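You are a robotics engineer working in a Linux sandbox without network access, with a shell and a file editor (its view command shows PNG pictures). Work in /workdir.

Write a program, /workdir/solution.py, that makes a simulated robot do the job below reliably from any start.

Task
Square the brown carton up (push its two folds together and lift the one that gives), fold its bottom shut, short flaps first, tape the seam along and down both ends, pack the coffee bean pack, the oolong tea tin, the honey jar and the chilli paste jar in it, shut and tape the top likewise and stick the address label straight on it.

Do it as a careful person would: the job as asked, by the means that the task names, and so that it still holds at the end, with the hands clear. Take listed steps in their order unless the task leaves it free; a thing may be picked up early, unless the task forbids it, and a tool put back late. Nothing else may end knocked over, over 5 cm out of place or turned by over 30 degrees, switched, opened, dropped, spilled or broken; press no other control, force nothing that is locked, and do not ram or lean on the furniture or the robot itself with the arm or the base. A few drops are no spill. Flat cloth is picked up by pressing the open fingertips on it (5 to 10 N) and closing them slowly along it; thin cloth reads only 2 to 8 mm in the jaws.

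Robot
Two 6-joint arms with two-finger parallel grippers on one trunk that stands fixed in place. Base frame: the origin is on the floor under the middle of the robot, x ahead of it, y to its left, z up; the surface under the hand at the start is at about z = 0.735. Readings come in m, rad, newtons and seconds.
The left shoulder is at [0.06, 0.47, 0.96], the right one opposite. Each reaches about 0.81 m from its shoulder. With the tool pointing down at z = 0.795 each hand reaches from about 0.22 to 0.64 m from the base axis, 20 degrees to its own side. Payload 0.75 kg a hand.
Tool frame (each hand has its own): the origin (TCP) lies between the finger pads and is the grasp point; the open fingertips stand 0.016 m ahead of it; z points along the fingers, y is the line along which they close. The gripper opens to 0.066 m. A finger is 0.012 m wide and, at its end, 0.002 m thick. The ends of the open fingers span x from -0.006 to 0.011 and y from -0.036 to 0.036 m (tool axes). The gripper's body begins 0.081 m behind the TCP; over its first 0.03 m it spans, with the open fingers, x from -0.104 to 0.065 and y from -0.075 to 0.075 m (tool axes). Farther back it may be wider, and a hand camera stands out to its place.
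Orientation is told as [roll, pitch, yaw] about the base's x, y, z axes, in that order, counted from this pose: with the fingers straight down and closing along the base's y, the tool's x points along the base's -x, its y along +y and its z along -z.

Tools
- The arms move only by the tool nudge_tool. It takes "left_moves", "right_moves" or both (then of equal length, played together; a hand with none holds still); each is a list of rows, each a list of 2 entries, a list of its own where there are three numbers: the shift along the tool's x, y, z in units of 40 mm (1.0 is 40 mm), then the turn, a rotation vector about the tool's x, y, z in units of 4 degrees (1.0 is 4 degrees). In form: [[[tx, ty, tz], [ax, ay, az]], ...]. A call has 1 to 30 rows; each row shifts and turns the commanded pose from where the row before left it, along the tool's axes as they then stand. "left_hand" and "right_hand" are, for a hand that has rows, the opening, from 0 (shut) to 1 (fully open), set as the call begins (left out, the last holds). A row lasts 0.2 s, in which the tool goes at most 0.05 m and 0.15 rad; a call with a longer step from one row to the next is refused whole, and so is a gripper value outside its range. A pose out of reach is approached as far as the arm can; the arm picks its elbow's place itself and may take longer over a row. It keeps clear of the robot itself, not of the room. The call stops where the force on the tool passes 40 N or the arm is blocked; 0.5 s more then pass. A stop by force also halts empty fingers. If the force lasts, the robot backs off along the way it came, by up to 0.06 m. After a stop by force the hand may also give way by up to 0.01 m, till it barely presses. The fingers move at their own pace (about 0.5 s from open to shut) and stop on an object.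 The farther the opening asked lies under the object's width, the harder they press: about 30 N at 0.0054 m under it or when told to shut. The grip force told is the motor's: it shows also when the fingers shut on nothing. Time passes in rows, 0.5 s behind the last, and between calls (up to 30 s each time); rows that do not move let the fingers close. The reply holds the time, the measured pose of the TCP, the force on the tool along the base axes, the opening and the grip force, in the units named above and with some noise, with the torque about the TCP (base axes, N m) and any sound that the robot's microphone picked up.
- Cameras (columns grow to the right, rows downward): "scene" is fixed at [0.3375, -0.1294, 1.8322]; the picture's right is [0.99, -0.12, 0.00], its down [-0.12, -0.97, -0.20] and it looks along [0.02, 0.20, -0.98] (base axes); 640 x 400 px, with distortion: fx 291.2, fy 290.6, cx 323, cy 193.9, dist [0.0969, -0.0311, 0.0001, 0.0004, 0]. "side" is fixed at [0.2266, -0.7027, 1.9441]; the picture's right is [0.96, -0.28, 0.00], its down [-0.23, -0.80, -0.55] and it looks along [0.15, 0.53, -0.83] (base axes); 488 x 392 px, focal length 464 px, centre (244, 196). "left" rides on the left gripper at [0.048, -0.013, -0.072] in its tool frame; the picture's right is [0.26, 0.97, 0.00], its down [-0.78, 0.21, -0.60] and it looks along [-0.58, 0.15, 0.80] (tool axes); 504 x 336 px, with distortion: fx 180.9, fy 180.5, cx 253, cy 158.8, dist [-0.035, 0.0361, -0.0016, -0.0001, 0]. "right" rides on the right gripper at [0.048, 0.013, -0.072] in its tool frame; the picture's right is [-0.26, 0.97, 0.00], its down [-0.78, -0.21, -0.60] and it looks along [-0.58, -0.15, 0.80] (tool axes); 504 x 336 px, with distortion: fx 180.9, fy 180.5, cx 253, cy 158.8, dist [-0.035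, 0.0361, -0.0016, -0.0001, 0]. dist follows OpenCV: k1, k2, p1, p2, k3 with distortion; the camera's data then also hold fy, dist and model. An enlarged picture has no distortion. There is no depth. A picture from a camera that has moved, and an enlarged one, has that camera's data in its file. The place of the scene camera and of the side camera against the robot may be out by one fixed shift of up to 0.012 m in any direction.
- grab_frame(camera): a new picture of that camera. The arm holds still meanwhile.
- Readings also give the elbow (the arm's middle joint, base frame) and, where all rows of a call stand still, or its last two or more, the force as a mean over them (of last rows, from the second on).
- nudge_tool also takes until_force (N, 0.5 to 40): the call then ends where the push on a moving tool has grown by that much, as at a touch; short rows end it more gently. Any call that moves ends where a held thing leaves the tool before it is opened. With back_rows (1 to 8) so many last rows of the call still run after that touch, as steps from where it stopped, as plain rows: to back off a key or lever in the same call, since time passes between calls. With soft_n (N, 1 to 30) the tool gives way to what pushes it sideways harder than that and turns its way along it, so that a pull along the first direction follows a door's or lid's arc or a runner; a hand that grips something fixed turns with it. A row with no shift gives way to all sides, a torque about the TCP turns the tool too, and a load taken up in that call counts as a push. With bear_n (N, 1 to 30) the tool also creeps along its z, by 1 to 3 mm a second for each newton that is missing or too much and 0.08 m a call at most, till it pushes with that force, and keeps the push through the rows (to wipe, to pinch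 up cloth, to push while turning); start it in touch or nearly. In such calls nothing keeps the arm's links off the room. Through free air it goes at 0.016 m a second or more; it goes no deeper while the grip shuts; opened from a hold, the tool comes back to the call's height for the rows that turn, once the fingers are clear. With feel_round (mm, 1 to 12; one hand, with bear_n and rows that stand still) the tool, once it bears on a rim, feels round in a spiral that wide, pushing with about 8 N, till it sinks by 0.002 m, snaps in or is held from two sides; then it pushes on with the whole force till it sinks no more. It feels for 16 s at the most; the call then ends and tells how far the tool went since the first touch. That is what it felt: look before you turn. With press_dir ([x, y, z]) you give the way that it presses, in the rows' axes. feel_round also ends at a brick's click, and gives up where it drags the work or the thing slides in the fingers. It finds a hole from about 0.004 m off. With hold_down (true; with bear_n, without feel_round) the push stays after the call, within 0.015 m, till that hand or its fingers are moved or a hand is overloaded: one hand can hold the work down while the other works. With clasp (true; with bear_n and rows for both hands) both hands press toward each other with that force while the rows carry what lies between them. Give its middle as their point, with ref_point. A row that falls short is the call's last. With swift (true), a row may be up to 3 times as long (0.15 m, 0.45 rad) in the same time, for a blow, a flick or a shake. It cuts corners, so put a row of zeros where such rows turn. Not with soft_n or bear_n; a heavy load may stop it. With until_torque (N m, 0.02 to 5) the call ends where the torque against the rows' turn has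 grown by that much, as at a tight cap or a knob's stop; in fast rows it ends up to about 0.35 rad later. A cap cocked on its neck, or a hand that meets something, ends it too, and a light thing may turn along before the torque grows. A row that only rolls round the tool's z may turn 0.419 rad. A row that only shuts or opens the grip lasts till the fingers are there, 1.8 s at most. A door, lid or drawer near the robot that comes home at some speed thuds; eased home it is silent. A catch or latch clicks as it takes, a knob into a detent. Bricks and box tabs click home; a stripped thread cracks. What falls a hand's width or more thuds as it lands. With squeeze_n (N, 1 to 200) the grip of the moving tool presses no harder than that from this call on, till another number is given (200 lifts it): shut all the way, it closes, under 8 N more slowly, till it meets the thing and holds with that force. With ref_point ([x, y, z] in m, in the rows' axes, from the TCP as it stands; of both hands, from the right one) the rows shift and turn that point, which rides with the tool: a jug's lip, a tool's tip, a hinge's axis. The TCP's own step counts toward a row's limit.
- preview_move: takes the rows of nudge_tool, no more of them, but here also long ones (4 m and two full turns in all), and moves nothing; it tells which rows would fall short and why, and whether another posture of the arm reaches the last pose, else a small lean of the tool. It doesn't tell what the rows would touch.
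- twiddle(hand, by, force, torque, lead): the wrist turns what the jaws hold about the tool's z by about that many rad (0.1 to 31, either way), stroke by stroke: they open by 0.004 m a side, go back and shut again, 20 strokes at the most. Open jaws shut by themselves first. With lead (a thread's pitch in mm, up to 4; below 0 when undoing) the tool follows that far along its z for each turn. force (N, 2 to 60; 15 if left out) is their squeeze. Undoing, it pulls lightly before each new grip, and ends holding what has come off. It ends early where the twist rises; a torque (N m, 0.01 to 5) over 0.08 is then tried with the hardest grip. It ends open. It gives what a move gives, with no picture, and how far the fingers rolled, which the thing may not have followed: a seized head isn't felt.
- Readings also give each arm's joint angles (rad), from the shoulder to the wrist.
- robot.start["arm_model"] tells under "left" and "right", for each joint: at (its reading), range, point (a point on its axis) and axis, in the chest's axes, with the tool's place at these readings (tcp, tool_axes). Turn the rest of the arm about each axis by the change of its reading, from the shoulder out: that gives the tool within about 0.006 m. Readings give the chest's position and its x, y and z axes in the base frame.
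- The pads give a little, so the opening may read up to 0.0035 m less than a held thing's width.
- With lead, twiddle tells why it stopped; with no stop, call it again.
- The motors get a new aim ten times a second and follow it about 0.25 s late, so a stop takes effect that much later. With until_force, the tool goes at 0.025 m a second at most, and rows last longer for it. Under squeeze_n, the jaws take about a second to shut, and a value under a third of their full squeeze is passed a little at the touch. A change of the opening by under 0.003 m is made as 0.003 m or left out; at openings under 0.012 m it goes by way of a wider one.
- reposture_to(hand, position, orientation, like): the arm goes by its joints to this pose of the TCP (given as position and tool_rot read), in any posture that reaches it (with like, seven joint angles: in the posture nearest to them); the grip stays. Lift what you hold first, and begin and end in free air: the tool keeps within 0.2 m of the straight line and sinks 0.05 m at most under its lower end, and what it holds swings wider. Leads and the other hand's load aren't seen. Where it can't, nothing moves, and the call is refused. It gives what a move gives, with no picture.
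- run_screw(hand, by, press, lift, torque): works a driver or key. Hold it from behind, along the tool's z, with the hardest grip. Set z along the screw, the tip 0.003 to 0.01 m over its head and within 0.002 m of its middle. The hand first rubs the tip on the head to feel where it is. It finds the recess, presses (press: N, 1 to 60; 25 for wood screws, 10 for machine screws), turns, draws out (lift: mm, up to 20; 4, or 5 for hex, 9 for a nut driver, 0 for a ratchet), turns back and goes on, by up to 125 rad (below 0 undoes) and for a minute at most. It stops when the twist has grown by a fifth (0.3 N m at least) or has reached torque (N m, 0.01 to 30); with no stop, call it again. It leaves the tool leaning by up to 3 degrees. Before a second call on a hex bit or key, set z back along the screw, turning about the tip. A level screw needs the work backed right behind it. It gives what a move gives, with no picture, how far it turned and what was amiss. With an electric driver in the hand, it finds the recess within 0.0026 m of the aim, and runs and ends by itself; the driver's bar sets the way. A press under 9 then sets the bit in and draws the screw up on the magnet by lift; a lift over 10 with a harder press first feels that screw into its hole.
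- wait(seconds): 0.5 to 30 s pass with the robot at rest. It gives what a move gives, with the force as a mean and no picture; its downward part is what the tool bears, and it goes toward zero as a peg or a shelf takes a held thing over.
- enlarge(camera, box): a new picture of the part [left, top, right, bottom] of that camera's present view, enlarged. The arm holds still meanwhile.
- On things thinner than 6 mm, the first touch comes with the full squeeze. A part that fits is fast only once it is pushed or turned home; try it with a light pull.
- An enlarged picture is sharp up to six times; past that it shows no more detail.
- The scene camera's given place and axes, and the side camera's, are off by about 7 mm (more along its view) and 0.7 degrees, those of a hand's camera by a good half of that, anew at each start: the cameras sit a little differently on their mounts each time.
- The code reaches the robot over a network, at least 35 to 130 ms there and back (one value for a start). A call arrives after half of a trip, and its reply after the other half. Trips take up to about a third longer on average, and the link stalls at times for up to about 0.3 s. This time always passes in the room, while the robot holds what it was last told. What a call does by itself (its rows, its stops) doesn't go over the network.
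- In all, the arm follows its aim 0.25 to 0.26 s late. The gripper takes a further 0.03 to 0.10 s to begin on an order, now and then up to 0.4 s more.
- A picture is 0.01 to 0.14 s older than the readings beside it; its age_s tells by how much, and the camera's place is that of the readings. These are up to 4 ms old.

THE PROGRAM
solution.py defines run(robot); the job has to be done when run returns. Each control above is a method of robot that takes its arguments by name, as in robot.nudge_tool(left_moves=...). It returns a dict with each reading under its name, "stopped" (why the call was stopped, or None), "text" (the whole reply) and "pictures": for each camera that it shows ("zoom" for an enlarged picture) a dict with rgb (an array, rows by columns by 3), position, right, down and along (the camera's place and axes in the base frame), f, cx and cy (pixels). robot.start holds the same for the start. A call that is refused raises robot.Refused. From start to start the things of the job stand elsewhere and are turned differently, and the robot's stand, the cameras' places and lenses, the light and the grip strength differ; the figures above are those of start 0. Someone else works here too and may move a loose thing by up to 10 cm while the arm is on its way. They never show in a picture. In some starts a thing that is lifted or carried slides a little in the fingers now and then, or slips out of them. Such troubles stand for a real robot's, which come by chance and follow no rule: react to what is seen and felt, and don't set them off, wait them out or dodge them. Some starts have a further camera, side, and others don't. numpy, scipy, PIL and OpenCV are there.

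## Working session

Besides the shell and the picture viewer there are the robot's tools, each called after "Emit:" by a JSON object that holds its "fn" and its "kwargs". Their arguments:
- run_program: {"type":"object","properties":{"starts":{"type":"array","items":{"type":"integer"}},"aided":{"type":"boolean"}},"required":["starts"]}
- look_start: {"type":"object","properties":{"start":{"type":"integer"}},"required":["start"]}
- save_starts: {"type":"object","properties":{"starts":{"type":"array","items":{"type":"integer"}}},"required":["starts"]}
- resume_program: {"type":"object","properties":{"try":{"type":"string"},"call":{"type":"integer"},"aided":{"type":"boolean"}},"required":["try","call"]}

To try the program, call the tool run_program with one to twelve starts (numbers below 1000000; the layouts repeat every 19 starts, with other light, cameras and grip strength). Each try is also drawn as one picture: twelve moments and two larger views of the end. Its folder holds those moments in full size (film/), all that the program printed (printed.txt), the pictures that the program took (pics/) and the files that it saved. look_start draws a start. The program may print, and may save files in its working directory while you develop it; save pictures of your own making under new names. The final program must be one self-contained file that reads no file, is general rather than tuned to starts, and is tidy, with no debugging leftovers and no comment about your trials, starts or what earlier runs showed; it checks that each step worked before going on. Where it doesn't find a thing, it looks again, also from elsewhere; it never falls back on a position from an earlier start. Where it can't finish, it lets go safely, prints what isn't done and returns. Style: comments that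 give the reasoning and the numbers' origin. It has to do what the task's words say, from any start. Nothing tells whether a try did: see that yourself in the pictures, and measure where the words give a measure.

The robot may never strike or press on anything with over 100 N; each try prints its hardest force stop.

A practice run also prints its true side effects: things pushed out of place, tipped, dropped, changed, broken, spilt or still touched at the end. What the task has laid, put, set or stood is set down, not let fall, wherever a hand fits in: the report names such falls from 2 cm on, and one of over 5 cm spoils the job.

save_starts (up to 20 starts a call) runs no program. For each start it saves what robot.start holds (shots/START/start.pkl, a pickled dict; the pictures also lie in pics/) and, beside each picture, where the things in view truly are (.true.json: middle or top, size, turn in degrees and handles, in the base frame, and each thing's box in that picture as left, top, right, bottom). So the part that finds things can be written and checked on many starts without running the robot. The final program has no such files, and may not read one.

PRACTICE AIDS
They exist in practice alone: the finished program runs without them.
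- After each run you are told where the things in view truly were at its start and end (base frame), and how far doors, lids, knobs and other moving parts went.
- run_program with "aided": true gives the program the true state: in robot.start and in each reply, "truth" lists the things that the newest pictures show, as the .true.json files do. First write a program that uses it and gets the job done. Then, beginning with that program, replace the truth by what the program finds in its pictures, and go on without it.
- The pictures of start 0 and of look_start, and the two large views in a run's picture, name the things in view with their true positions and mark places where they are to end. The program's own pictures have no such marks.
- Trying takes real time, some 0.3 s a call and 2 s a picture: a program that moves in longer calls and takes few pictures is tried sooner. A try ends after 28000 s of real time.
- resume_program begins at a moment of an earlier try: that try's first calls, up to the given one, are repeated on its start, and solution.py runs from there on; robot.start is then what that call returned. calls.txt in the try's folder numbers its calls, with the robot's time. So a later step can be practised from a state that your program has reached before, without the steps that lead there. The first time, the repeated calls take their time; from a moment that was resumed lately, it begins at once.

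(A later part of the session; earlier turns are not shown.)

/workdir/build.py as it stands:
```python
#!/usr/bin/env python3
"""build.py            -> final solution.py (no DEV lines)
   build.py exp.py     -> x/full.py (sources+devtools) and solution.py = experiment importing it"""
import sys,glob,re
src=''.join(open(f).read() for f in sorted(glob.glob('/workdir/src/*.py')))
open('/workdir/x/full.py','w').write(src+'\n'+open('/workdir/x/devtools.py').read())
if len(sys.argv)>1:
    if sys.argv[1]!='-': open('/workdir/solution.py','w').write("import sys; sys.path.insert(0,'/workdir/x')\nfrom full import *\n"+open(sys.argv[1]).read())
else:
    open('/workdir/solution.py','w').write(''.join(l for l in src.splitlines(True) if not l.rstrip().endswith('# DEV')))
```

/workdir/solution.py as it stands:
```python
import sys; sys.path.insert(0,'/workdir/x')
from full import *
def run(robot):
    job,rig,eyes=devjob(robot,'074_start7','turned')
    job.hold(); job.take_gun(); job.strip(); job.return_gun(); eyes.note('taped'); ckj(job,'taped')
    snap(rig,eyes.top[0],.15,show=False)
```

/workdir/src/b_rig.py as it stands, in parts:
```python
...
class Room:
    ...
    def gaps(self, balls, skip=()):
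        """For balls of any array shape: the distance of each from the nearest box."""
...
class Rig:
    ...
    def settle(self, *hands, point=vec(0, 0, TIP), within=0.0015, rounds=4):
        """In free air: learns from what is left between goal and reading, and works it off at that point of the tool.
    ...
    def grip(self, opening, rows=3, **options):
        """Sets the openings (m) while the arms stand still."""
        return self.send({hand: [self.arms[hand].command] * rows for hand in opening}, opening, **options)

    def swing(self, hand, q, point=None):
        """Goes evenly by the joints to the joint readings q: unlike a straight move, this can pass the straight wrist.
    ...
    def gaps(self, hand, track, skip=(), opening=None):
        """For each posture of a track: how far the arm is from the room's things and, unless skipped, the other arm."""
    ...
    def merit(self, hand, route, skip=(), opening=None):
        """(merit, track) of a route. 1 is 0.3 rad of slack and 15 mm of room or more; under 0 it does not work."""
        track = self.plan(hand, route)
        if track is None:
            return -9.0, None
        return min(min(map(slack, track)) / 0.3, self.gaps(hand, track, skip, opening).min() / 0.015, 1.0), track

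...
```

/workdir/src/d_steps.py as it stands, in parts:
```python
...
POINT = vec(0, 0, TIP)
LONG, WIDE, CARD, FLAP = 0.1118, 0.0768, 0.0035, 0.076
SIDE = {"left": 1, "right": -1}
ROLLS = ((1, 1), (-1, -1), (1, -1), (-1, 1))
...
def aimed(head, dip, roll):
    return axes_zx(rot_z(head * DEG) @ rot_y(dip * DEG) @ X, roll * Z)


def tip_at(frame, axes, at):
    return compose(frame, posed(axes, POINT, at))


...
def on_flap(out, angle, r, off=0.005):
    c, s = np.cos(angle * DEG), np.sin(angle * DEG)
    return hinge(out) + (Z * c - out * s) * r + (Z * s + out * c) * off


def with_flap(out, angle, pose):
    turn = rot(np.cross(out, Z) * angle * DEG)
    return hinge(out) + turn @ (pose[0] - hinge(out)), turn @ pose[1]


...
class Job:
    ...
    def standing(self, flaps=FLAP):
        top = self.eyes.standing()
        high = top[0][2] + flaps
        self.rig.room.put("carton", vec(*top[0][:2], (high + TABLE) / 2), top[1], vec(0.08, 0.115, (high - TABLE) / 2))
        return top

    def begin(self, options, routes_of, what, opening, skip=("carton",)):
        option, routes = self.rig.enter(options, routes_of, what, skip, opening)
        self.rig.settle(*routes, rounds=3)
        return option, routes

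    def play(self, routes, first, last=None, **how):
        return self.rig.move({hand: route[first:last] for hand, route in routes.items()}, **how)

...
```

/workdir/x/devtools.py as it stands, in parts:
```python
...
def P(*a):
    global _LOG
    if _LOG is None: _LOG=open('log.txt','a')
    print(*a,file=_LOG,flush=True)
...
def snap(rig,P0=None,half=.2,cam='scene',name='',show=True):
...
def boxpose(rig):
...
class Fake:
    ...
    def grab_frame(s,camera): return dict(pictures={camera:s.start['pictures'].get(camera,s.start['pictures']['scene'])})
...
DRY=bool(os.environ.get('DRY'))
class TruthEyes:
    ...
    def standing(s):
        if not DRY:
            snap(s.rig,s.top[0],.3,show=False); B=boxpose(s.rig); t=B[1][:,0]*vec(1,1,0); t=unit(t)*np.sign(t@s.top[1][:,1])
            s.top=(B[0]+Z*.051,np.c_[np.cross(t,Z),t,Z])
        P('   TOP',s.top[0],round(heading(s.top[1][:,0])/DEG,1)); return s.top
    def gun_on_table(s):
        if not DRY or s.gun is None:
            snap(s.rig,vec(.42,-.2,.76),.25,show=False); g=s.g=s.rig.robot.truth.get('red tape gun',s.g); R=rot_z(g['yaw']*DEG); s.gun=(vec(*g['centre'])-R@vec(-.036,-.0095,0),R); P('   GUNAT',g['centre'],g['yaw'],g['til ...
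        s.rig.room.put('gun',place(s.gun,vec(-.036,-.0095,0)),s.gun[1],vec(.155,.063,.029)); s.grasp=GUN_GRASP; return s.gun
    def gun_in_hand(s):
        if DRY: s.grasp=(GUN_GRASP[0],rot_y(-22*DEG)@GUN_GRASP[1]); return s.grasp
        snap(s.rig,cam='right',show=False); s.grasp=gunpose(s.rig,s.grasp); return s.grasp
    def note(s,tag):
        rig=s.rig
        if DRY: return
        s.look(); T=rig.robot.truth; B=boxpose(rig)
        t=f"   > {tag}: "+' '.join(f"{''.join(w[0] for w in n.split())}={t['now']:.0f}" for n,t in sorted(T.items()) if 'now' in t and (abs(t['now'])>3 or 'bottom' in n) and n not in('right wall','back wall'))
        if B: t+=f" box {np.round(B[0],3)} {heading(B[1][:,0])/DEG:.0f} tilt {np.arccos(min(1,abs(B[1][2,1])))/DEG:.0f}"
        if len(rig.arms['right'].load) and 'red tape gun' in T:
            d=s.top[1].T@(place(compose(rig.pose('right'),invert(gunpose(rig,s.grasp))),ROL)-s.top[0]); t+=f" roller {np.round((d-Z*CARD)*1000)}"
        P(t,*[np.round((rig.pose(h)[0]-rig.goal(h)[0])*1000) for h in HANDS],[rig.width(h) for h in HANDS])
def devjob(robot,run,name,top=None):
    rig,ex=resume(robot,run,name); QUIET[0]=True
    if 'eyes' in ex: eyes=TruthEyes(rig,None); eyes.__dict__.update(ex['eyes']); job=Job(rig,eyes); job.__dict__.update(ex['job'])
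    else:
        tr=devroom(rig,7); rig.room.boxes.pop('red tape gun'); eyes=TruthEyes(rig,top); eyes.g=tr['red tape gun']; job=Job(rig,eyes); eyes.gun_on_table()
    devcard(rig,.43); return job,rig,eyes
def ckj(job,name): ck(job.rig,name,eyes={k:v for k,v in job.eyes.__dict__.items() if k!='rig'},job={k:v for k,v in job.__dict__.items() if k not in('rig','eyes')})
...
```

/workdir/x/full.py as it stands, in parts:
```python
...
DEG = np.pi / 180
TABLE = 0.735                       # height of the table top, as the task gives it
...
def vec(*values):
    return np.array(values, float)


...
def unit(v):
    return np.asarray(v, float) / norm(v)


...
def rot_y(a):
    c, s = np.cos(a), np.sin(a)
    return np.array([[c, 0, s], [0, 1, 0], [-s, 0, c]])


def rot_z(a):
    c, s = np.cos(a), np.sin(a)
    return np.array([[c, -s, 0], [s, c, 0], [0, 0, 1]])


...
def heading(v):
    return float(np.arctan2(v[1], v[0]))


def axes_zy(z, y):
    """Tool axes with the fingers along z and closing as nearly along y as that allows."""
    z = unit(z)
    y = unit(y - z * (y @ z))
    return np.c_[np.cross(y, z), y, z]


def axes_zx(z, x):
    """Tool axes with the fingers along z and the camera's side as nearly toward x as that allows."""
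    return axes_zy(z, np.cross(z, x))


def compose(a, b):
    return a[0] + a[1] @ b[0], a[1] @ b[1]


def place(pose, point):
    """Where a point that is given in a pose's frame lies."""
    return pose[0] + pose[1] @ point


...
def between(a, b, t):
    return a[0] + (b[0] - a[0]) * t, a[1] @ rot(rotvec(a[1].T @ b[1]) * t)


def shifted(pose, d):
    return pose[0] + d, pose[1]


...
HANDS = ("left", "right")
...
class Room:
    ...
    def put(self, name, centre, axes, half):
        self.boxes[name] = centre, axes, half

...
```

View /workdir/v/m.png

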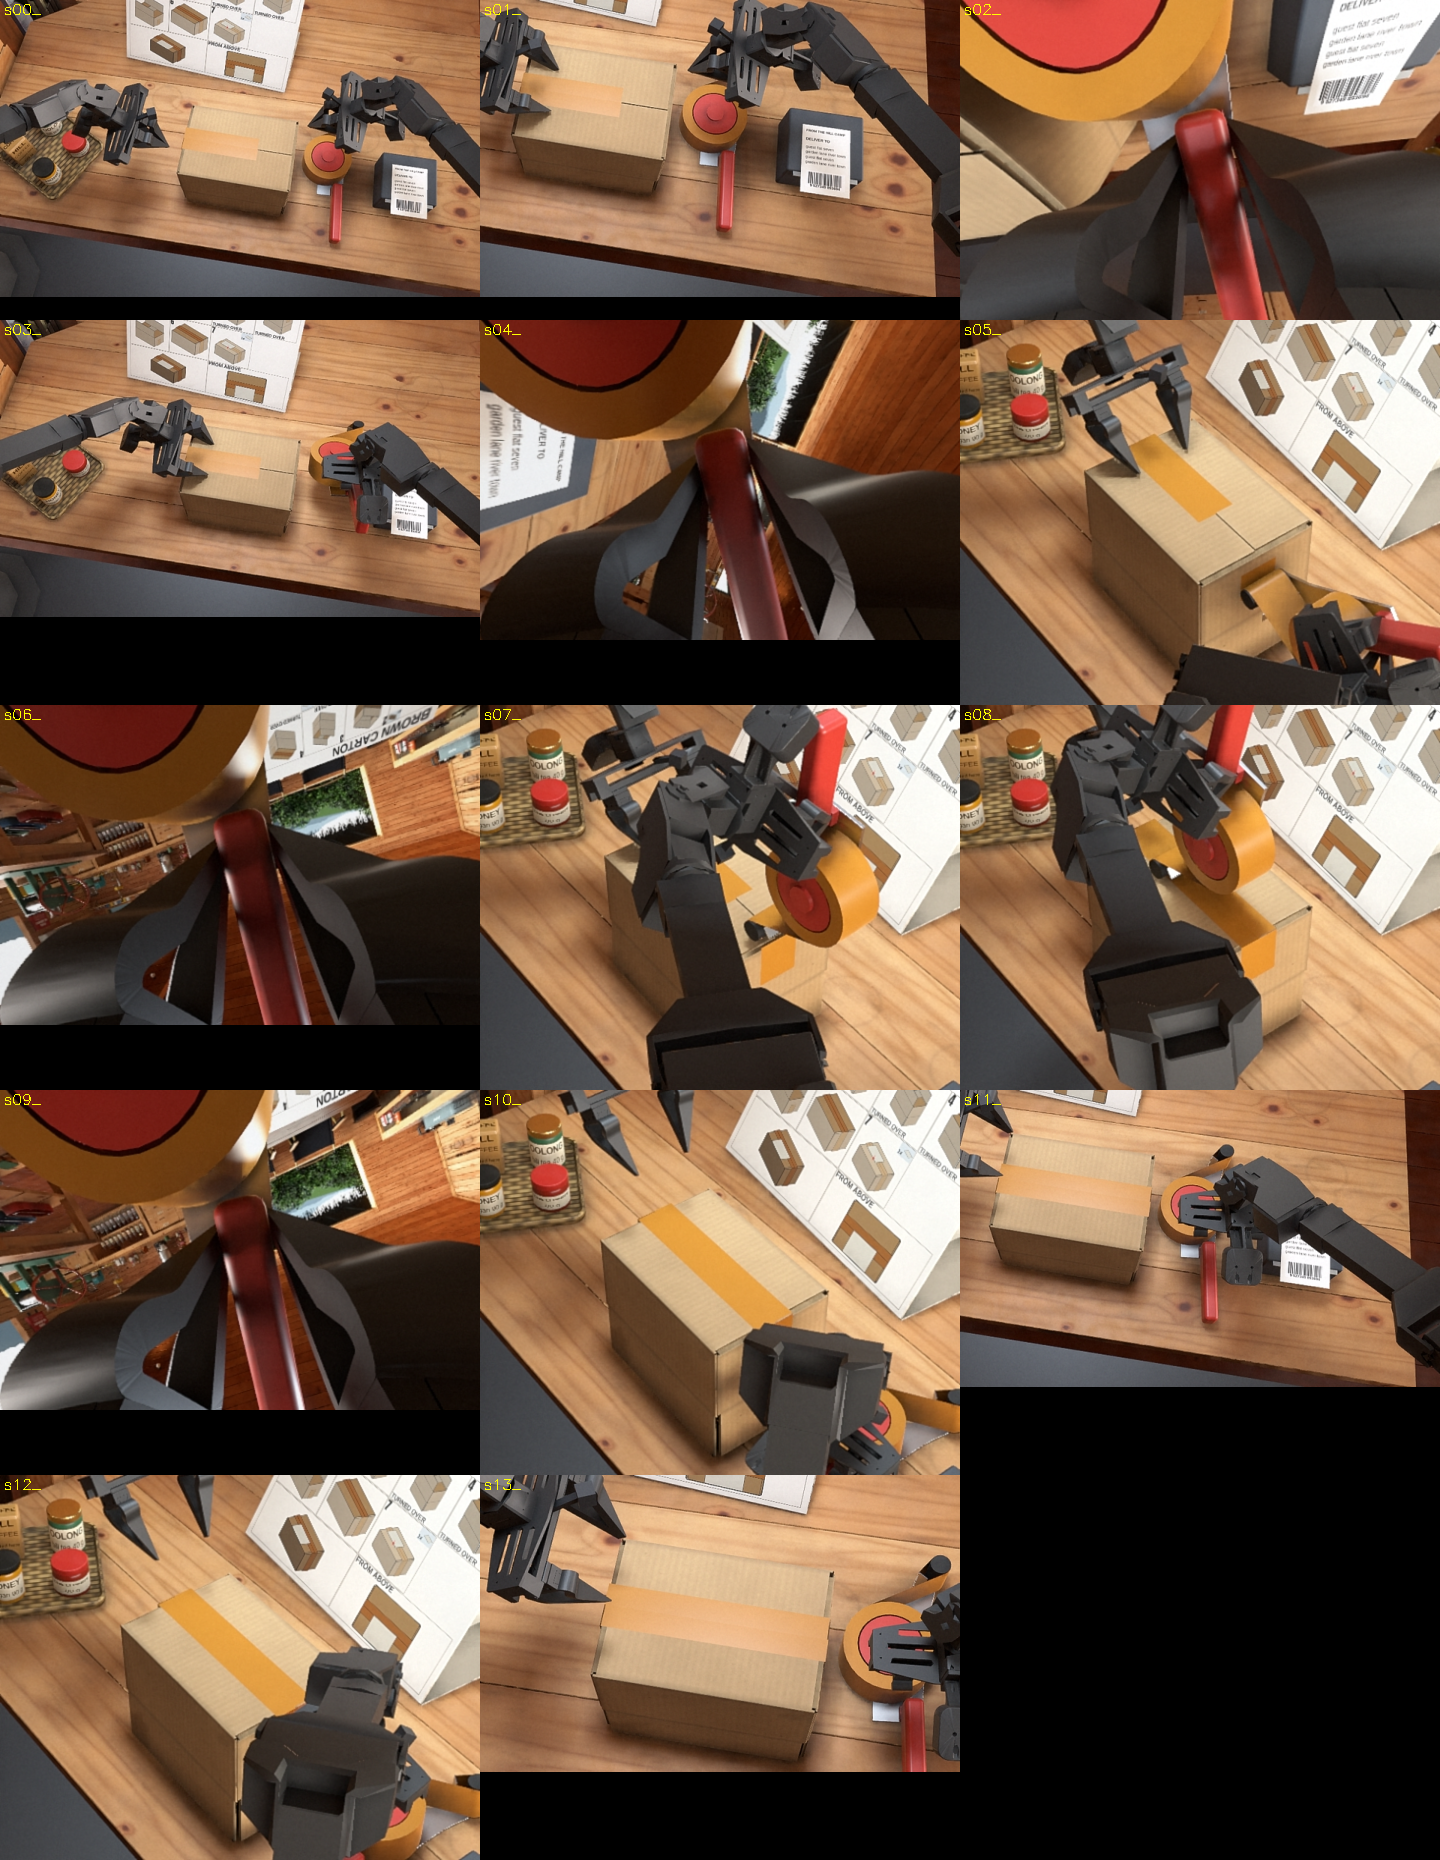

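```bash
cd /workdir
cat >> src/d_steps.py <<'E'

    def lying(self):
        top = self.eyes.lying()
        self.rig.room.put("carton", place(top, Z * (FLAP / 2 - HALF_HIGH)), top[1], vec(0.08, 0.115, HALF_HIGH + FLAP / 2))
        return top

    def lay_down(self, at):
        """Takes the carton, which stands on its top flaps, by its end walls and lays it down, those flaps to the robot."""
        rig, top = self.rig, self.standing(CARD)
        start = place(top, -Z * HALF_HIGH), top[1]
        end = vec(*at[:2], TABLE + WIDE + CARD / 2), rot_y(np.pi / 2)

        def carried(t):
            # The table is cleared by the far flap's edge and then by the far edge of the bottom.
            c, s = np.cos(t * np.pi / 2), np.sin(t * np.pi / 2)
            middle, axes = between(start, end, t)
            return vec(*middle[:2], TABLE + (HALF_HIGH + FLAP) * c + (WIDE + CARD / 2) * s + 0.014), axes

        def hands(box, gap, lean, rolls):
            up = rot_y(-lean * DEG) @ Z
            return {hand: tip_at(box, axes_zx(-Y * side * np.cos(18 * DEG) - up * np.sin(18 * DEG), roll * up),
                                 vec(-0.04, side * (LONG + CARD / 2 + 0.002 + gap), 0.012))
                    for (hand, side), roll in zip(SIDE.items(), rolls)}

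        def routes_of(option):
            stops = [(shifted(start, Z * 0.03), 0.025), (start, 0.01), (start, -0.01)]
            stops += [(carried(t), -0.01) for t in np.linspace(0, 1, 10)]
            stops += [(shifted(end, -Z * 0.002), -0.01), (end, 0.012), (shifted(end, Z * 0.08), 0.02)]
            return {hand: [hands(*stop, *option)[hand] for stop in stops] for hand in HANDS}

        _, routes = self.begin([(lean, rolls) for lean in (55, 45, 65) for rolls in ROLLS], routes_of, "lay the carton down", 0.05)
        self.play(routes, 1, 2, step=0.015)
        rig.settle(*HANDS, rounds=2)
        self.play(routes, 2, 3, step=0.005)
        self.eyes.note("clasped")  # DEV
        self.play(routes, 3, 8, step=0.01, turn=0.06)
        self.eyes.note("half")  # DEV
        self.play(routes, 8, 13, step=0.01, turn=0.06)
        self.eyes.note("level")  # DEV
        self.play(routes, 13, 15, step=0.004)
        self.eyes.note("laid")  # DEV
        self.play(routes, 15)

    def pinches(self, top, lean, across, rolls, back=0.0, angle=0):
        """Both hands at the short flaps; the fingers lean toward -x of the carton and the flaps are turned by angle."""
        z = -Z * np.cos(lean * DEG) - X * np.sin(lean * DEG)
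        return {hand: compose(top, with_flap(Y * side, angle, (vec(across, side * LONG, 0.046) - z * back, axes_zy(z, roll * Y))))
                for (hand, side), roll in zip(SIDE.items(), rolls)}

    def stand_up(self, height, x):
        """Pinches the short flaps of the lying carton and stands it up, those flaps on top at `height`."""
        rig, top = self.rig, self.lying()

        def carried(t, end, clear=0.018):
            c, s = np.cos(t * np.pi / 2), np.sin(t * np.pi / 2)
            at, axes = between(top, end, t)
            return vec(*at[:2], TABLE + (WIDE + CARD / 2) * c + (height - TABLE) * s + clear), axes

        def routes_of(option):
            lean, short, rolls = option
            end = vec(x - short, top[0][1], height), rot_z(heading(top[1][:, 1]) - np.pi / 2)
            stops = [(top, 0.06), (top, 0)] + [(carried(t, end), 0) for t in np.linspace(0, 1, 9)]
            stops += [(shifted(end, -Z * 0.001), 0), (end, 0.06)]
            poses = [self.pinches(box, lean, 0.022, rolls, back) for box, back in stops]
            return {hand: [p[hand] for p in poses] for hand in HANDS}

        options = [(lean, short, rolls) for short in (0, 0.03, 0.06, 0.09) for lean in (27, 35, 20, 43) for rolls in ROLLS[:2]]
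        _, routes = self.begin(options, routes_of, "stand the carton up", 0.035)
        self.play(routes, 1, 2, step=0.012)
        rig.settle(*HANDS)
        rig.grip({hand: 0 for hand in HANDS})
        self.eyes.note("pinched")  # DEV
        self.play(routes, 2, 11, step=0.015, turn=0.07)
        self.eyes.note("air")  # DEV
        self.play(routes, 11, 12, step=0.004)
        rig.grip({hand: 0.025 for hand in HANDS})
        self.play(routes, 12, step=0.015)

    def carry(self, to, splay=0):
        """Carries the open carton by its short flaps to the pose `to`, and bends them outward if asked."""
        rig, top = self.rig, self.standing()

        def routes_of(option):
            lean, rolls = option
            stops = [(top, 0.055, 0), (top, 0, 0), (shifted(top, Z * 0.012), 0, 0), (shifted(to, Z * 0.012), 0, 0), (to, 0, 0)]
            stops += [(to, 0, splay * t) for t in (0.25, 0.5, 0.75, 1, 0.75, 0.55)] + [(to, 0.06, splay * 0.55)]
            poses = [self.pinches(box, lean, 0, rolls, back, angle) for box, back, angle in stops]
            return {hand: [p[hand] for p in poses] for hand in HANDS}

        _, routes = self.begin([(lean, rolls) for lean in (-20, -30, -10, -40) for rolls in ROLLS[:2]], routes_of, "carry the carton", 0.03)
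        self.play(routes, 1, 2, step=0.012)
        rig.settle(*HANDS, rounds=2)
        rig.grip({hand: 0 for hand in HANDS})
        self.play(routes, 2, 4, step=0.012)
        self.play(routes, 4, 9, step=0.006, turn=0.07)
        self.eyes.note("splayed")  # DEV
        self.play(routes, 9, 11, step=0.008)
        rig.grip({hand: 0.025 for hand in HANDS})
        self.play(routes, 11, step=0.015)

    def splay_long(self, angle):
        """Two fingertips push the long flaps outward from inside; the pushes cancel, so the carton stays."""
        top = self.standing()

        def routes_of(option):
            dip, rolls = option
            angles = np.r_[20, np.linspace(0, angle, 5), angle * 0.7, angle * 0.35]
            return {hand: [tip_at(top, aimed(-90 * side, dip, roll), on_flap(X * side, a, r, -0.007) + Y * side * 0.002)
                           for a, r in [(20, 0.11)] + [(a, 0.06) for a in angles] + [(0, 0.12)]]
                    for (hand, side), roll in zip(SIDE.items(), rolls)}

        _, routes = self.begin([(dip, rolls) for dip in (50, 42) for rolls in ROLLS], routes_of, "open the long flaps", 0)
        self.play(routes, 1, 5, step=0.008)
        self.eyes.note("long 3/4")  # DEV
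        self.play(routes, 5, 7, step=0.008)
        self.eyes.note("long out")  # DEV
        self.play(routes, 7, step=0.012)
E
sed -i 's/^LONG, WIDE, CARD, FLAP = 0.1118, 0.0768, 0.0035, 0.076/LONG, WIDE, HALF_HIGH, CARD, FLAP = 0.1118, 0.0768, 0.051, 0.0035, 0.076/' src/d_steps.py
python3 - <<'E'
s=open('x/devtools.py').read()
s=s.replace('''            snap(s.rig,s.top[0],.3,show=False); B=boxpose(s.rig); t=''','''            s.rig.robot.grab_frame(camera='scene'); B=boxpose(s.rig); t=''')
s=s.replace('''    def gun_on_table(s):''','''    def lying(s):
        if not DRY:
            s.rig.robot.grab_frame(camera='scene'); B=boxpose(s.rig); t=B[1][:,0]*vec(1,1,0); t=unit(t)*np.sign(t[1]); z=np.cross(Z,t)
            s.top=(B[0]+z*.051,np.c_[Z,t,z])
        P('   LYING',s.top[0],round(heading(s.top[1][:,1])/DEG-90,1)); return s.top
    def expect(s,top): s.top=top
    def gun_on_table(s):''')
s=s.replace("snap(s.rig,vec(.42,-.2,.76),.25,show=False); g=","s.rig.robot.grab_frame(camera='scene'); g=")
s=s.replace("snap(s.rig,cam='right',show=False); s.grasp=gunpose","s.rig.robot.grab_frame(camera='right'); s.grasp=gunpose")
s=s.replace("(abs(t['now'])>3 or 'bottom' in n) and n not in('right wall','back wall')","abs(t['now'])>3 and abs(t['now']-90)>1.5 and n not in('right wall','back wall')")
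open('x/devtools.py','w').write(s)
E
cat > e1.py <<'E'
def run(robot):
    job,rig,eyes=devjob(robot,'075_start7','taped')
    job.lay_down(vec(.47,.02,0)); eyes.expect((vec(.47-.051,.02,.8135),rot_y(-np.pi/2))); ckj(job,'laid')
    job.stand_up(.841,.36); eyes.expect((vec(.36,.02,.841),np.eye(3))); eyes.note('up'); ckj(job,'up')
    job.carry((vec(.41,.02,.841),np.eye(3)),-70); eyes.expect((vec(.41,.02,.841),np.eye(3))); eyes.note('short out'); ckj(job,'short out')
    job.splay_long(-70); eyes.note('open'); ckj(job,'open')
E
./build.py e1.py; time ./dry 7; grep -E 'CHOICE' /tmp/dry/log.txt
```

```text
dry ok, rows 394
   CHOICE lay the carton down 1.0 (55, (-1, -1))
   CHOICE stand the carton up 0.97 (35, 0.09, (1, 1))
   CHOICE carry the carton 0.89 (-10, (1, 1))
   CHOICE open the long flaps 1.0 (42, (1, 1))
real	0m1.705s
user	0m1.767s
sys	0m0.087s
```

```bash
cd /workdir; WHY=1 ./dry 7 >/dev/null; grep -E 'CHOICE|why' /tmp/dry/log.txt | sed -n '3,40p' | cut -c1-150
```

```text
     why left 0.83 slack 0.26 [0.66 0.79 0.82 0.32 1.94 0.71] {'platform': 0.013}
     why right 0.25 slack 0.07 [0.73 0.99 0.44 0.28 2.12 0.79] {'platform': 0.013}
     why left -2.07 slack 0.26 [ 0.66  0.79  0.82  0.32  1.94 -2.43] {'platform': -0.031}
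     why left 0.2 slack 0.06 [0.63 0.96 0.55 0.42 2.14 0.75] {}
     why left -1.84 slack 0.06 [ 0.63  0.96  0.55  0.42  2.14 -2.39] {'platform': -0.028}
     why left -0.78 slack 0.41 [ 1.22  0.61  2.05 -1.7   1.13  2.64] {'platform': -0.012}
     why left -2.06 slack 0.42 [ 0.69  0.67  0.99  0.24  1.78 -2.44] {'platform': -0.031}
     why left no track; unreachable [12] [0.75, 0.65, 0.66, 0.66, 0.78, 0.9, 0.84, 0.73, 0.54, 0.36, 0.18, 0.23, -9]
     why left no track; unreachable [12] [0.75, 0.65, 0.66, 0.66, 0.78, 0.9, 0.76, 0.67, 0.54, 0.36, 0.18, 0.23, -9]
     why left 0.83 slack 0.36 [0.69 0.67 1.03 0.32 1.83 0.71] {'platform': 0.013}
     why right 0.8 slack 0.24 [0.76 0.81 0.79 0.27 1.96 0.77] {'platform': 0.013}
     why left -2.07 slack 0.36 [ 0.69  0.67  1.03  0.32  1.83 -2.43] {'platform': -0.031}
     why left 0.69 slack 0.21 [0.66 0.8  0.86 0.41 1.99 0.72] {}
     why left -1.84 slack 0.21 [ 0.66  0.8   0.86  0.41  1.99 -2.42] {'platform': -0.028}
     why left -0.78 slack 0.41 [ 1.22  0.61  2.05 -1.7   1.13  2.64] {'platform': -0.012}
     why left -2.06 slack 0.5 [ 0.73  0.57  1.16  0.25  1.7  -2.42] {'platform': -0.031}
     why left 0.13 slack 0.04 [0.63 0.95 0.65 0.51 2.16 0.77] {}
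     why left -0.49 slack 0.04 [ 0.63  0.95  0.65  0.51  2.16 -2.37] {'platform': -0.007}
     why left 0.83 slack 0.44 [0.73 0.58 1.19 0.33 1.76 0.73] {'platform': 0.013}
     why right 0.83 slack 0.34 [0.8  0.7  0.99 0.28 1.86 0.78] {'platform': 0.013}
     why left -2.07 slack 0.44 [ 0.73  0.58  1.19  0.33  1.76 -2.41] {'platform': -0.031}
     why right 0.65 slack 0.19 [0.76 0.82 0.84 0.37 2.   0.78] {}
     why left -1.84 slack 0.3 [ 0.69  0.69  1.06  0.41  1.89 -2.42] {'platform': -0.028}
     why left -0.78 slack 0.41 [ 1.22  0.61  2.05 -1.7   1.13  2.64] {'platform': -0.012}
     why left -2.06 slack 0.56 [ 0.77  0.49  1.3   0.26  1.64 -2.39] {'platform': -0.031}
     why left 0.56 slack 0.17 [0.66 0.81 0.92 0.5  2.03 0.73] {}
     why left -0.49 slack 0.17 [ 0.66  0.81  0.92  0.5   2.03 -2.41] {'platform': -0.007}
     why left 0.83 slack 0.51 [0.77 0.5  1.33 0.34 1.69 0.75] {'platform': 0.013}
     why left -2.07 slack 0.51 [ 0.77  0.5   1.33  0.34  1.69 -2.39] {'platform': -0.031}
     why right 0.97 slack 0.29 [0.8  0.71 1.03 0.37 1.91 0.78] {}
     why left -1.84 slack 0.38 [ 0.73  0.6   1.22  0.42  1.82 -2.42] {'platform': -0.028}
     why left -0.78 slack 0.41 [ 1.22  0.61  2.05 -1.7   1.13  2.64] {'platform': -0.012}
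     why left -2.06 slack 0.61 [ 1.22  0.61  2.05 -1.7   1.13 -0.5 ] {'platform': -0.031}
     why left 0.87 slack 0.26 [0.7  0.7  1.11 0.5  1.94 0.72] {}
     why left -0.49 slack 0.26 [ 0.7   0.7   1.11  0.5   1.94 -2.42] {'platform': -0.007}
   CHOICE stand the carton up 0.97 (35, 0.09, (1, 1))
     why left 0.72 slack 0.22 [ 0.63  0.23  2.09  1.03  0.32 -0.16] {}
     why right 0.75 slack 0.22 [ 0.7   0.3   2.04  1.12  0.32 -0.3 ] {'gun': 0.012}
```

```bash
cd /workdir; python3 - <<'E'
s=open('src/b_rig.py').read()
s=s.replace("1 is 0.3 rad of slack and 15 mm of room","1 is 0.22 rad of slack and 12 mm of room").replace("min(map(slack, track)) / 0.3, self.gaps(hand, track, skip, opening).min() / 0.015","min(map(slack, track)) / 0.22, self.gaps(hand, track, skip, opening).min() / 0.012")
open('src/b_rig.py','w').write(s)
s=open('src/d_steps.py').read()
s=s.replace('''            stops += [(shifted(end, -Z * 0.001), 0), (end, 0.06)]
            poses = [self.pinches(box, lean, 0.022, rolls, back) for box, back in stops]
''','''            poses = [self.pinches(box, lean, 0.022, rolls, back) for box, back in stops + [(shifted(end, -Z * 0.001), 0)]]
            poses += [self.pinches(end, 0, 0, rolls, back) for back in (0.02, 0.055)]
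''').replace("for short in (0, 0.03, 0.06, 0.09)","for short in (0, 0.02, 0.04, 0.06)")
open('src/d_steps.py','w').write(s)
E
./build.py e1.py; ./dry 7; grep -E 'CHOICE' /tmp/dry/log.txt
```

```text
dry ok, rows 410
   CHOICE lay the carton down 1.0 (55, (-1, -1))
   CHOICE stand the carton up 1.0 (27, 0, (1, 1))
   CHOICE carry the carton 1.0 (-10, (1, 1))
   CHOICE open the long flaps 1.0 (50, (1, 1))
```

Emit:
{"fn": "resume_program", "kwargs": {"try": "075_start7", "call": 257, "aided": true}}

```text
start 7: the program crashed; ended at 409 s after 24 calls; force stops 1, the hardest at 40 N; side effects: none; picture: runs/076_start7/film.png
truly, at the start (base frame, m): brown carton middle [0.361, 0.13, 0.737], turned -91.0 degrees; coffee bean pack middle [0.369, 0.528, 0.779], turned -28.0 degrees; brown carton inside top [0.316, 0.131, 0.813], turned -91.0 degrees; oolong tea tin middle [0.449, 0.486, 0.776], turned -28.0 degrees; honey jar middle [0.327, 0.449, 0.771], turned -28.0 degrees; chilli paste jar middle [0.406, 0.406, 0.765], turned -28.0 degrees; address label middle [0.394, -0.356, 0.81], turned -90.0 degrees; label feeder middle [0.42, -0.356, 0.772], turned -90.0 degrees; red tape gun middle [0.419, -0.195, 0.764], turned 4.0 degrees; flat produce tray middle [0.388, 0.467, 0.742], turned -28.0 degrees; brown carton left bottom flap middle [0.276, 0.166, 0.743], turned to 0.0 degrees (shut 90.0, open 0.0); brown carton left wall middle [0.361, 0.165, 0.743], turned to 2.0 degrees (shut 90.0, open 0.0); brown carton front bottom flap middle [0.272, 0.131, 0.737], turned to 0.0 degrees (shut 90.0, open 0.0)
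truly, at the end (base frame, m): brown carton middle [0.52, 0.013, 0.737], turned 94.0 degrees; coffee bean pack middle [0.369, 0.528, 0.779], turned -28.0 degrees; brown carton inside top [0.565, 0.016, 0.813], turned 94.0 degrees; oolong tea tin middle [0.449, 0.486, 0.776], turned -28.0 degrees; honey jar middle [0.327, 0.449, 0.771], turned -28.0 degrees; chilli paste jar middle [0.406, 0.406, 0.765], turned -28.0 degrees; address label middle [0.394, -0.356, 0.81], turned -90.0 degrees; brown carton right top flap middle [0.428, 0.118, 0.814], turned to 0.2 degrees (shut 90.0, open 0.0); brown carton back top flap middle [0.432, 0.006, 0.891], turned to -0.3 degrees (shut 90.0, open 0.0); brown carton right wall middle [0.513, 0.124, 0.814], turned to 90.5 degrees (shut 90.0, open 0.0); brown carton front top flap middle [0.431, 0.007, 0.738], turned to 1.2 degrees (shut 90.0, open 0.0); brown carton back wall middle [0.52, 0.012, 0.89], turned to 89.5 degrees (shut 90.0, open 0.0); brown carton right bottom flap middle [0.562, 0.089, 0.813], turned to 90.0 degrees (shut 90.0, open 0.0); brown carton back bottom flap middle [0.571, 0.015, 0.852], turned to 90.3 degrees (shut 90.0, open 0.0); brown carton left top flap middle [0.443, -0.105, 0.814], turned to -0.0 degrees (shut 90.0, open 0.0); brown carton front bottom flap middle [0.57, 0.016, 0.775], turned to 90.2 degrees (shut 90.0, open 0.0)
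truly, parts that move: brown carton left bottom flap turns from 90 (shut) to 0 (open) degrees: 0 at the start, 0 to 90 on the way, 90 at the end; brown carton left wall turns from 90 (shut) to 0 (open) degrees: 2 at the start, 2 to 90.5 on the way, 90.5 at the end; brown carton front bottom flap turns from 90 (shut) to 0 (open) degrees: 0 at the start, 0 to 90.3 on the way, 90.2 at the end; brown carton right bottom flap turns from 90 (shut) to 0 (open) degrees: 90 at the start, 90 to 90 on the way, 90 at the end; brown carton right wall turns from 90 (shut) to 0 (open) degrees: 90.3 at the start, 90.3 to 90.5 on the way, 90.5 at the end; brown carton back bottom flap turns from 90 (shut) to 0 (open) degrees: 90.3 at the start, 90.3 to 90.3 on the way, 90.3 at the end; brown carton back wall turns from 90 (shut) to 0 (open) degrees: 89.7 at the start, 89.5 to 89.7 on the way, 89.5 at the end; brown carton left top flap turns from 90 (shut) to 0 (open) degrees: -0 at the start, -0 to -0 on the way, -0 at the end
Traceback (most recent call last):
  File "solution.py", line 6, in run
    job.stand_up(.841,.36); eyes.expect((vec(.36,.02,.841),np.eye(3))); eyes.note('up'); ckj(job,'up')
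    ~~~~~~~~~~~~^^^^^^^^^^
  File "/workdir/x/full.py", line 799, in stand_up
    _, routes = self.begin(options, routes_of, "stand the carton up", 0.035)
                ~~~~~~~~~~^^^^^^^^^^^^^^^^^^^^^^^^^^^^^^^^^^^^^^^^^^^^^^^^^^
  File "/workdir/x/full.py", line 561, in begin
    option, routes = self.rig.enter(options, routes_of, what, skip, opening)
                     ~~~~~~~~~~~~~~^^^^^^^^^^^^^^^^^^^^^^^^^^^^^^^^^^^^^^^^^
  File "/workdir/x/full.py", line 502, in enter
    self.travel(hand, track[0])
    ~~~~~~~~~~~^^^^^^^^^^^^^^^^
  File "/workdir/x/full.py", line 479, in travel
    self.swing(hand, stop)
    ~~~~~~~~~~^^^^^^^^^^^^
  File "/workdir/x/full.py", line 403, in swing
    raise Trouble(f"the {hand} arm was stopped on its way")
full.Trouble: the right arm was stopped on its way
```

```bash
cd /workdir; ./L 3 400 | grep -v '^  File\|^    [a-z~]'
```

```text
/workdir/runs/076_start7
   TOP [0.4056 0.019  0.9123] -0.1
   CHOICE lay the carton down 1.0 (55, (-1, -1))
   swung left [ 0.5333 -0.082   1.7161  0.5783  1.2548  1.9834] [ 0.4004  0.3554  2.4052 -0.9883 -1.1448 -0.6509] miss [ 0.0023 -0.0013 -0.01   -0.0107  0.0026  0.0176]
   swung right [ 0.6768  0.0208  1.9431 -0.0589  1.2505 -2.6217] [ 0.5347  0.3838  2.3502 -0.9526 -1.0482 -0.6843] miss [-0.0008 -0.0075 -0.0057 -0.0076  0.0128  0.0051]
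   > clasped:  box [0.414 0.018 0.861] 90 tilt 0 [8. 9. 1.] [  8. -10.  -2.] [0.0496, 0.0492]
   > half:  box [0.527 0.015 0.823] 90 tilt 76 [ 2.  2. -2.] [ 0. -2. -1.] [0.05, 0.0496]
   > level:  box [0.526 0.014 0.814] 94 tilt 90 [4. 5. 2.] [ 5.  5. 47.] [0.0496, 0.0455]
#274 t=393.9 l [0.485 0.163 0.858] e[  5 -16   2] r[-0.6  0.2  0.4] F[-0.8  0.3  0.1] w0.05 0.1 q[ 0.28  0.84  1.48 -1.66 -1.3   1.49]
#274 t=393.9 r [ 0.485 -0.123  0.858] e[ 9 28 61] r[ 5.3 -5.3  0.1] F[-0.7 -1.9  3.6] w0.0488 0.1 q[ 0.39  0.79  1.41 -1.66 -1.23  1.47]
   !! ['stopped in row 6 (right hand): the force on the tool passed its limit at 40 N (the readings are from after the stop); the commanded pose is now the measured one']
   > laid:  box [0.53  0.016 0.814] 95 tilt 90 [0. 0. 0.] [0. 0. 0.] [0.05, 0.0488]
CK laid 276
   LYING [0.4797 0.0119 0.8138] 4.5
   CHOICE stand the carton up 1.0 (27, 0, (1, 1))
   swung left [ 0.2376  0.6471  1.5441 -1.7318 -1.3557  1.615 ] [ 1.4394 -0.3166  2.0879 -1.0946  1.4572  1.7324] miss [ 0.0222 -0.0244 -0.0008  0.0018  0.0077 -0.0019]
#281 t=408.9 r [ 0.288 -0.218  1.113] e[144 179 -51] r[13.8  1.4 42.4] F[ 3.2  2.7 -1.6] w0.0344 0.0 q[ 0.84  0.16  1.8  -1.66 -0.02  1.78]
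   !! ["right hand out of reach, approached as far as the arm can: row 13 (row 13: the arm can't take that pose from this posture; short by 0.006 m and 0.035 rad)"]
full.Trouble: the right arm was stopped on its way
```

View /workdir/v/m.png

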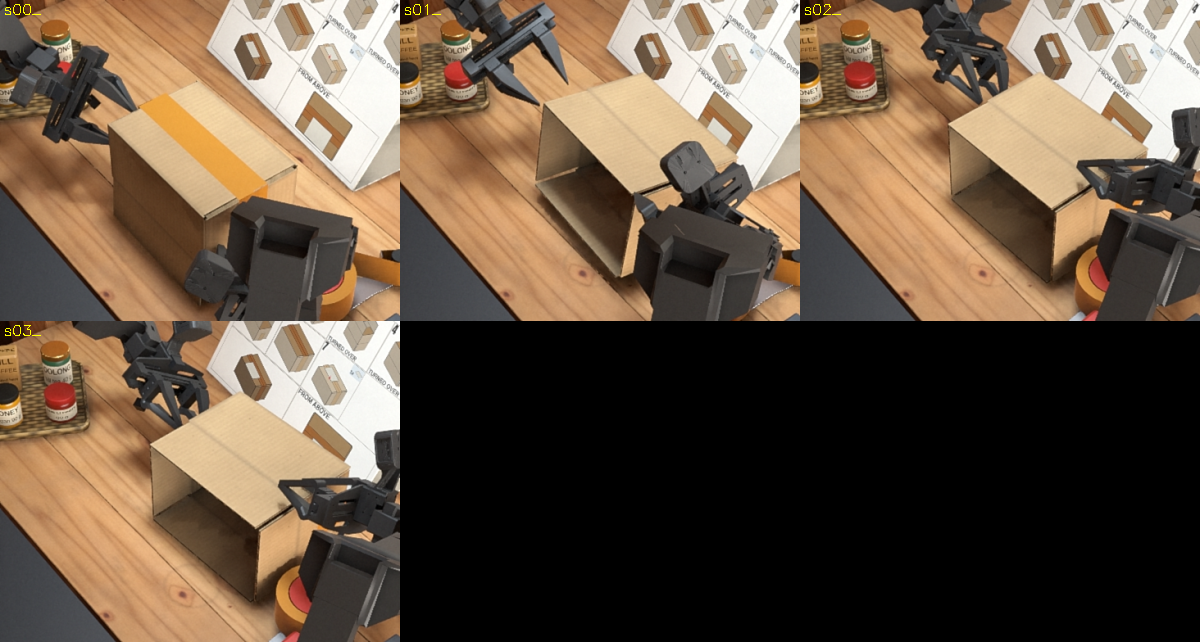

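```bash
cd /workdir; ls runs/076_start7/film; sed -n '266,276p' runs/076_start7/calls.txt | cut -c1-150; ls runs | sed -n '26,36p' | tr '\n' ' '; for r in 028 029 030 031 032 033; do grep -l clasp runs/${r}_start7/log.txt 2>/dev/null; done
```

```text
00_277s.png
01_294s.png
02_294s.png
03_312s.png
04_329s.png
05_350s.png
06_350s.png
07_362s.png
08_381s.png
09_396s.png
10_396s.png
11_409s.png
266 382.4 s nudge_tool
267 383.6 s nudge_tool
268 385.0 s nudge_tool
269 385.0 s enlarge
270 388.4 s nudge_tool
271 388.5 s enlarge
272 392.1 s nudge_tool
273 392.1 s enlarge
274 393.9 s nudge_tool
275 393.9 s enlarge
276 395.5 s nudge_tool
024_start7 025_start7 026_start7 027_start7 028_start7 029_start7 030_start7 031_start7 032_start7 033_start7 034_start7 runs/030_start7/log.txt
runs/033_start7/log.txt
```

```bash
cd /workdir; cut -c1-200 runs/033_start7/log.txt | tail -32
```

```text
enter left [0.61]
enter right [0.58]
0.06 {}
   clasp [0.4093 0.0079 0.8136] 88.6 (array([ 6.,  7., -2.]), array([-4.8, 12.5,  6.4])) (array([ 12., -11.,   5.]), array([ -7.4, -18.4,  33.6]))
   +x [0.4331 0.0091 0.8136] 89.7 (array([ 6.,  8., -2.]), array([-4.1, 12.6,  5.5])) (array([ 10., -10.,   5.]), array([ -9.9, -12.6,  26. ]))
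   -x [0.4064 0.0074 0.8136] 89.0 (array([ 5.,  6., -3.]), array([ 2.2,  5.3, -2.5])) (array([ 15., -12.,   5.]), array([ 7.2, -4.8,  9.5]))
   up [0.4074 0.0059 0.8306] 99.6 (array([ 5.,  4., -4.]), array([ 0.9,  2.2, -3.1])) (array([  4., -11., -17.]), array([ 1.2, -1.9, -3.2]))
   wait [0.4073 0.0057 0.8308] 99.7 (array([ 5.,  4., -4.]), array([ 0.9,  2.2, -3.1])) (array([  4., -11., -17.]), array([ 1.2, -1.9, -3.2]))
   rel [0.4066 0.0019 0.8132] 84.0 (array([ 2., -1., -2.]), array([ 2.2, -0.1, -2.7])) (array([ 4., -1.,  5.]), array([ 1.5,  4.2, 10.5]))
0.06 {'al': 30, 'd0': 0}
   clasp [0.4059 0.0044 0.8308] 64.8 (array([ 1.,  2., -3.]), array([-2.1,  3.1,  2.8])) (array([ 2., -3., -3.]), array([-1.8, -4.1,  1.5]))
   +x [0.429  0.0055 0.8225] 59.9 (array([-0.,  2., -2.]), array([-2.9,  1.9,  1.2])) (array([ 2., -3., -2.]), array([-3.4, -3.5,  1.1]))
   -x [0.4149 0.0046 0.8222] 58.6 (array([ 0.,  1., -3.]), array([ 2.4,  0.9, -1.3])) (array([-0., -3., -3.]), array([ 2.7,  0. , -3.2]))
   up [0.4152 0.0176 0.825 ] 60.2 (array([ 1.,  1., -4.]), array([ 0. ,  0.7, -1.8])) (array([ 2., -3., -1.]), array([-0.3, -0.8, -1.8]))
   wait [0.4152 0.0178 0.8255] 60.3 (array([ 1.,  1., -4.]), array([ 0. ,  0.7, -1.8])) (array([ 2., -3., -1.]), array([-0.3, -0.8, -1.8]))
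   rel [0.4151 0.0145 0.804 ] 60.2 (array([-0.,  1., -2.]), array([ 2.4, -1.9, -3.4])) (array([ 1., -1., -2.]), array([ 2. ,  1.7, -2.7]))
0 {'al': 30, 'd0': 0}
   clasp [0.4193 0.0099 0.8163] 54.1 (array([2., 1., 0.]), array([-3.1,  3.6,  3. ])) (array([ 0., -1., -3.]), array([-2.6, -3. ,  0.5]))
   +x [0.443  0.01   0.8145] 54.5 (array([1., 1., 1.]), array([-3.4,  1.8,  2.1])) (array([ 1., -3., -3.]), array([-3.1, -2.4,  1.3]))
   -x [0.4076 0.008  0.817 ] 53.7 (array([1., 1., 0.]), array([ 2.8, -0.3, -2.8])) (array([-0., -2., -2.]), array([ 2.6,  0.1, -4. ]))
   up [0.4061 0.0192 0.824 ] 58.6 (array([ 3.,  0., -1.]), array([-0.5,  0.4, -2.3])) (array([ 1., -2., -1.]), array([-0.4, -1.1, -3.8]))
   wait [0.4061 0.0194 0.8243] 58.8 (array([ 3.,  0., -1.]), array([-0.5,  0.4, -2.3])) (array([ 1., -2., -1.]), array([-0.4, -1.1, -3.8]))
   rel [0.4058 0.0137 0.804 ] 60.1 (array([ 1., -0., -0.]), array([ 3.1, -0.5, -2.5])) (array([-1., -0., -0.]), array([ 1.9,  0.9, -3.2]))
0.04 {'al': 15, 'd0': 0, 'off': array([0.  , 0.  , 0.03])}
   clasp [0.4125 0.0187 0.8069] 67.5 (array([ 5., 10.,  0.]), array([-5.7, 18.2,  7. ])) (array([  8., -11.,  -4.]), array([ -2.4, -19. ,   3.6]))
   +x [0.4371 0.0183 0.8061] 66.2 (array([ 4.,  9., -1.]), array([-5.3, 15.3,  5.7])) (array([  8., -12.,  -5.]), array([ -3.2, -14.5,   1. ]))
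   -x [0.409  0.0228 0.8071] 64.6 (array([ 7.,  9., -2.]), array([ 3.3, 12.4, -1.9])) (array([  7., -12.,  -7.]), array([  3.1, -12.5,  -3.3]))
   up [0.4105 0.015  0.8373] 73.6 (array([ 3.,  8., -6.]), array([-0.4,  9.9, -3.4])) (array([  5., -11.,  -8.]), array([  0.5, -11.6,  -1.8]))
   wait [0.4109 0.015  0.8376] 73.6 (array([ 3.,  8., -6.]), array([-0.4,  9.9, -3.4])) (array([  5., -11.,  -8.]), array([  0.5, -11.6,  -1.8]))
   rel [0.4136 0.0178 0.8107] 74.1 (array([ 0.,  0., -1.]), array([ 2.5, -1.6, -3.6])) (array([-0., -0., -1.]), array([ 2.6,  0.8, -2.8]))
```

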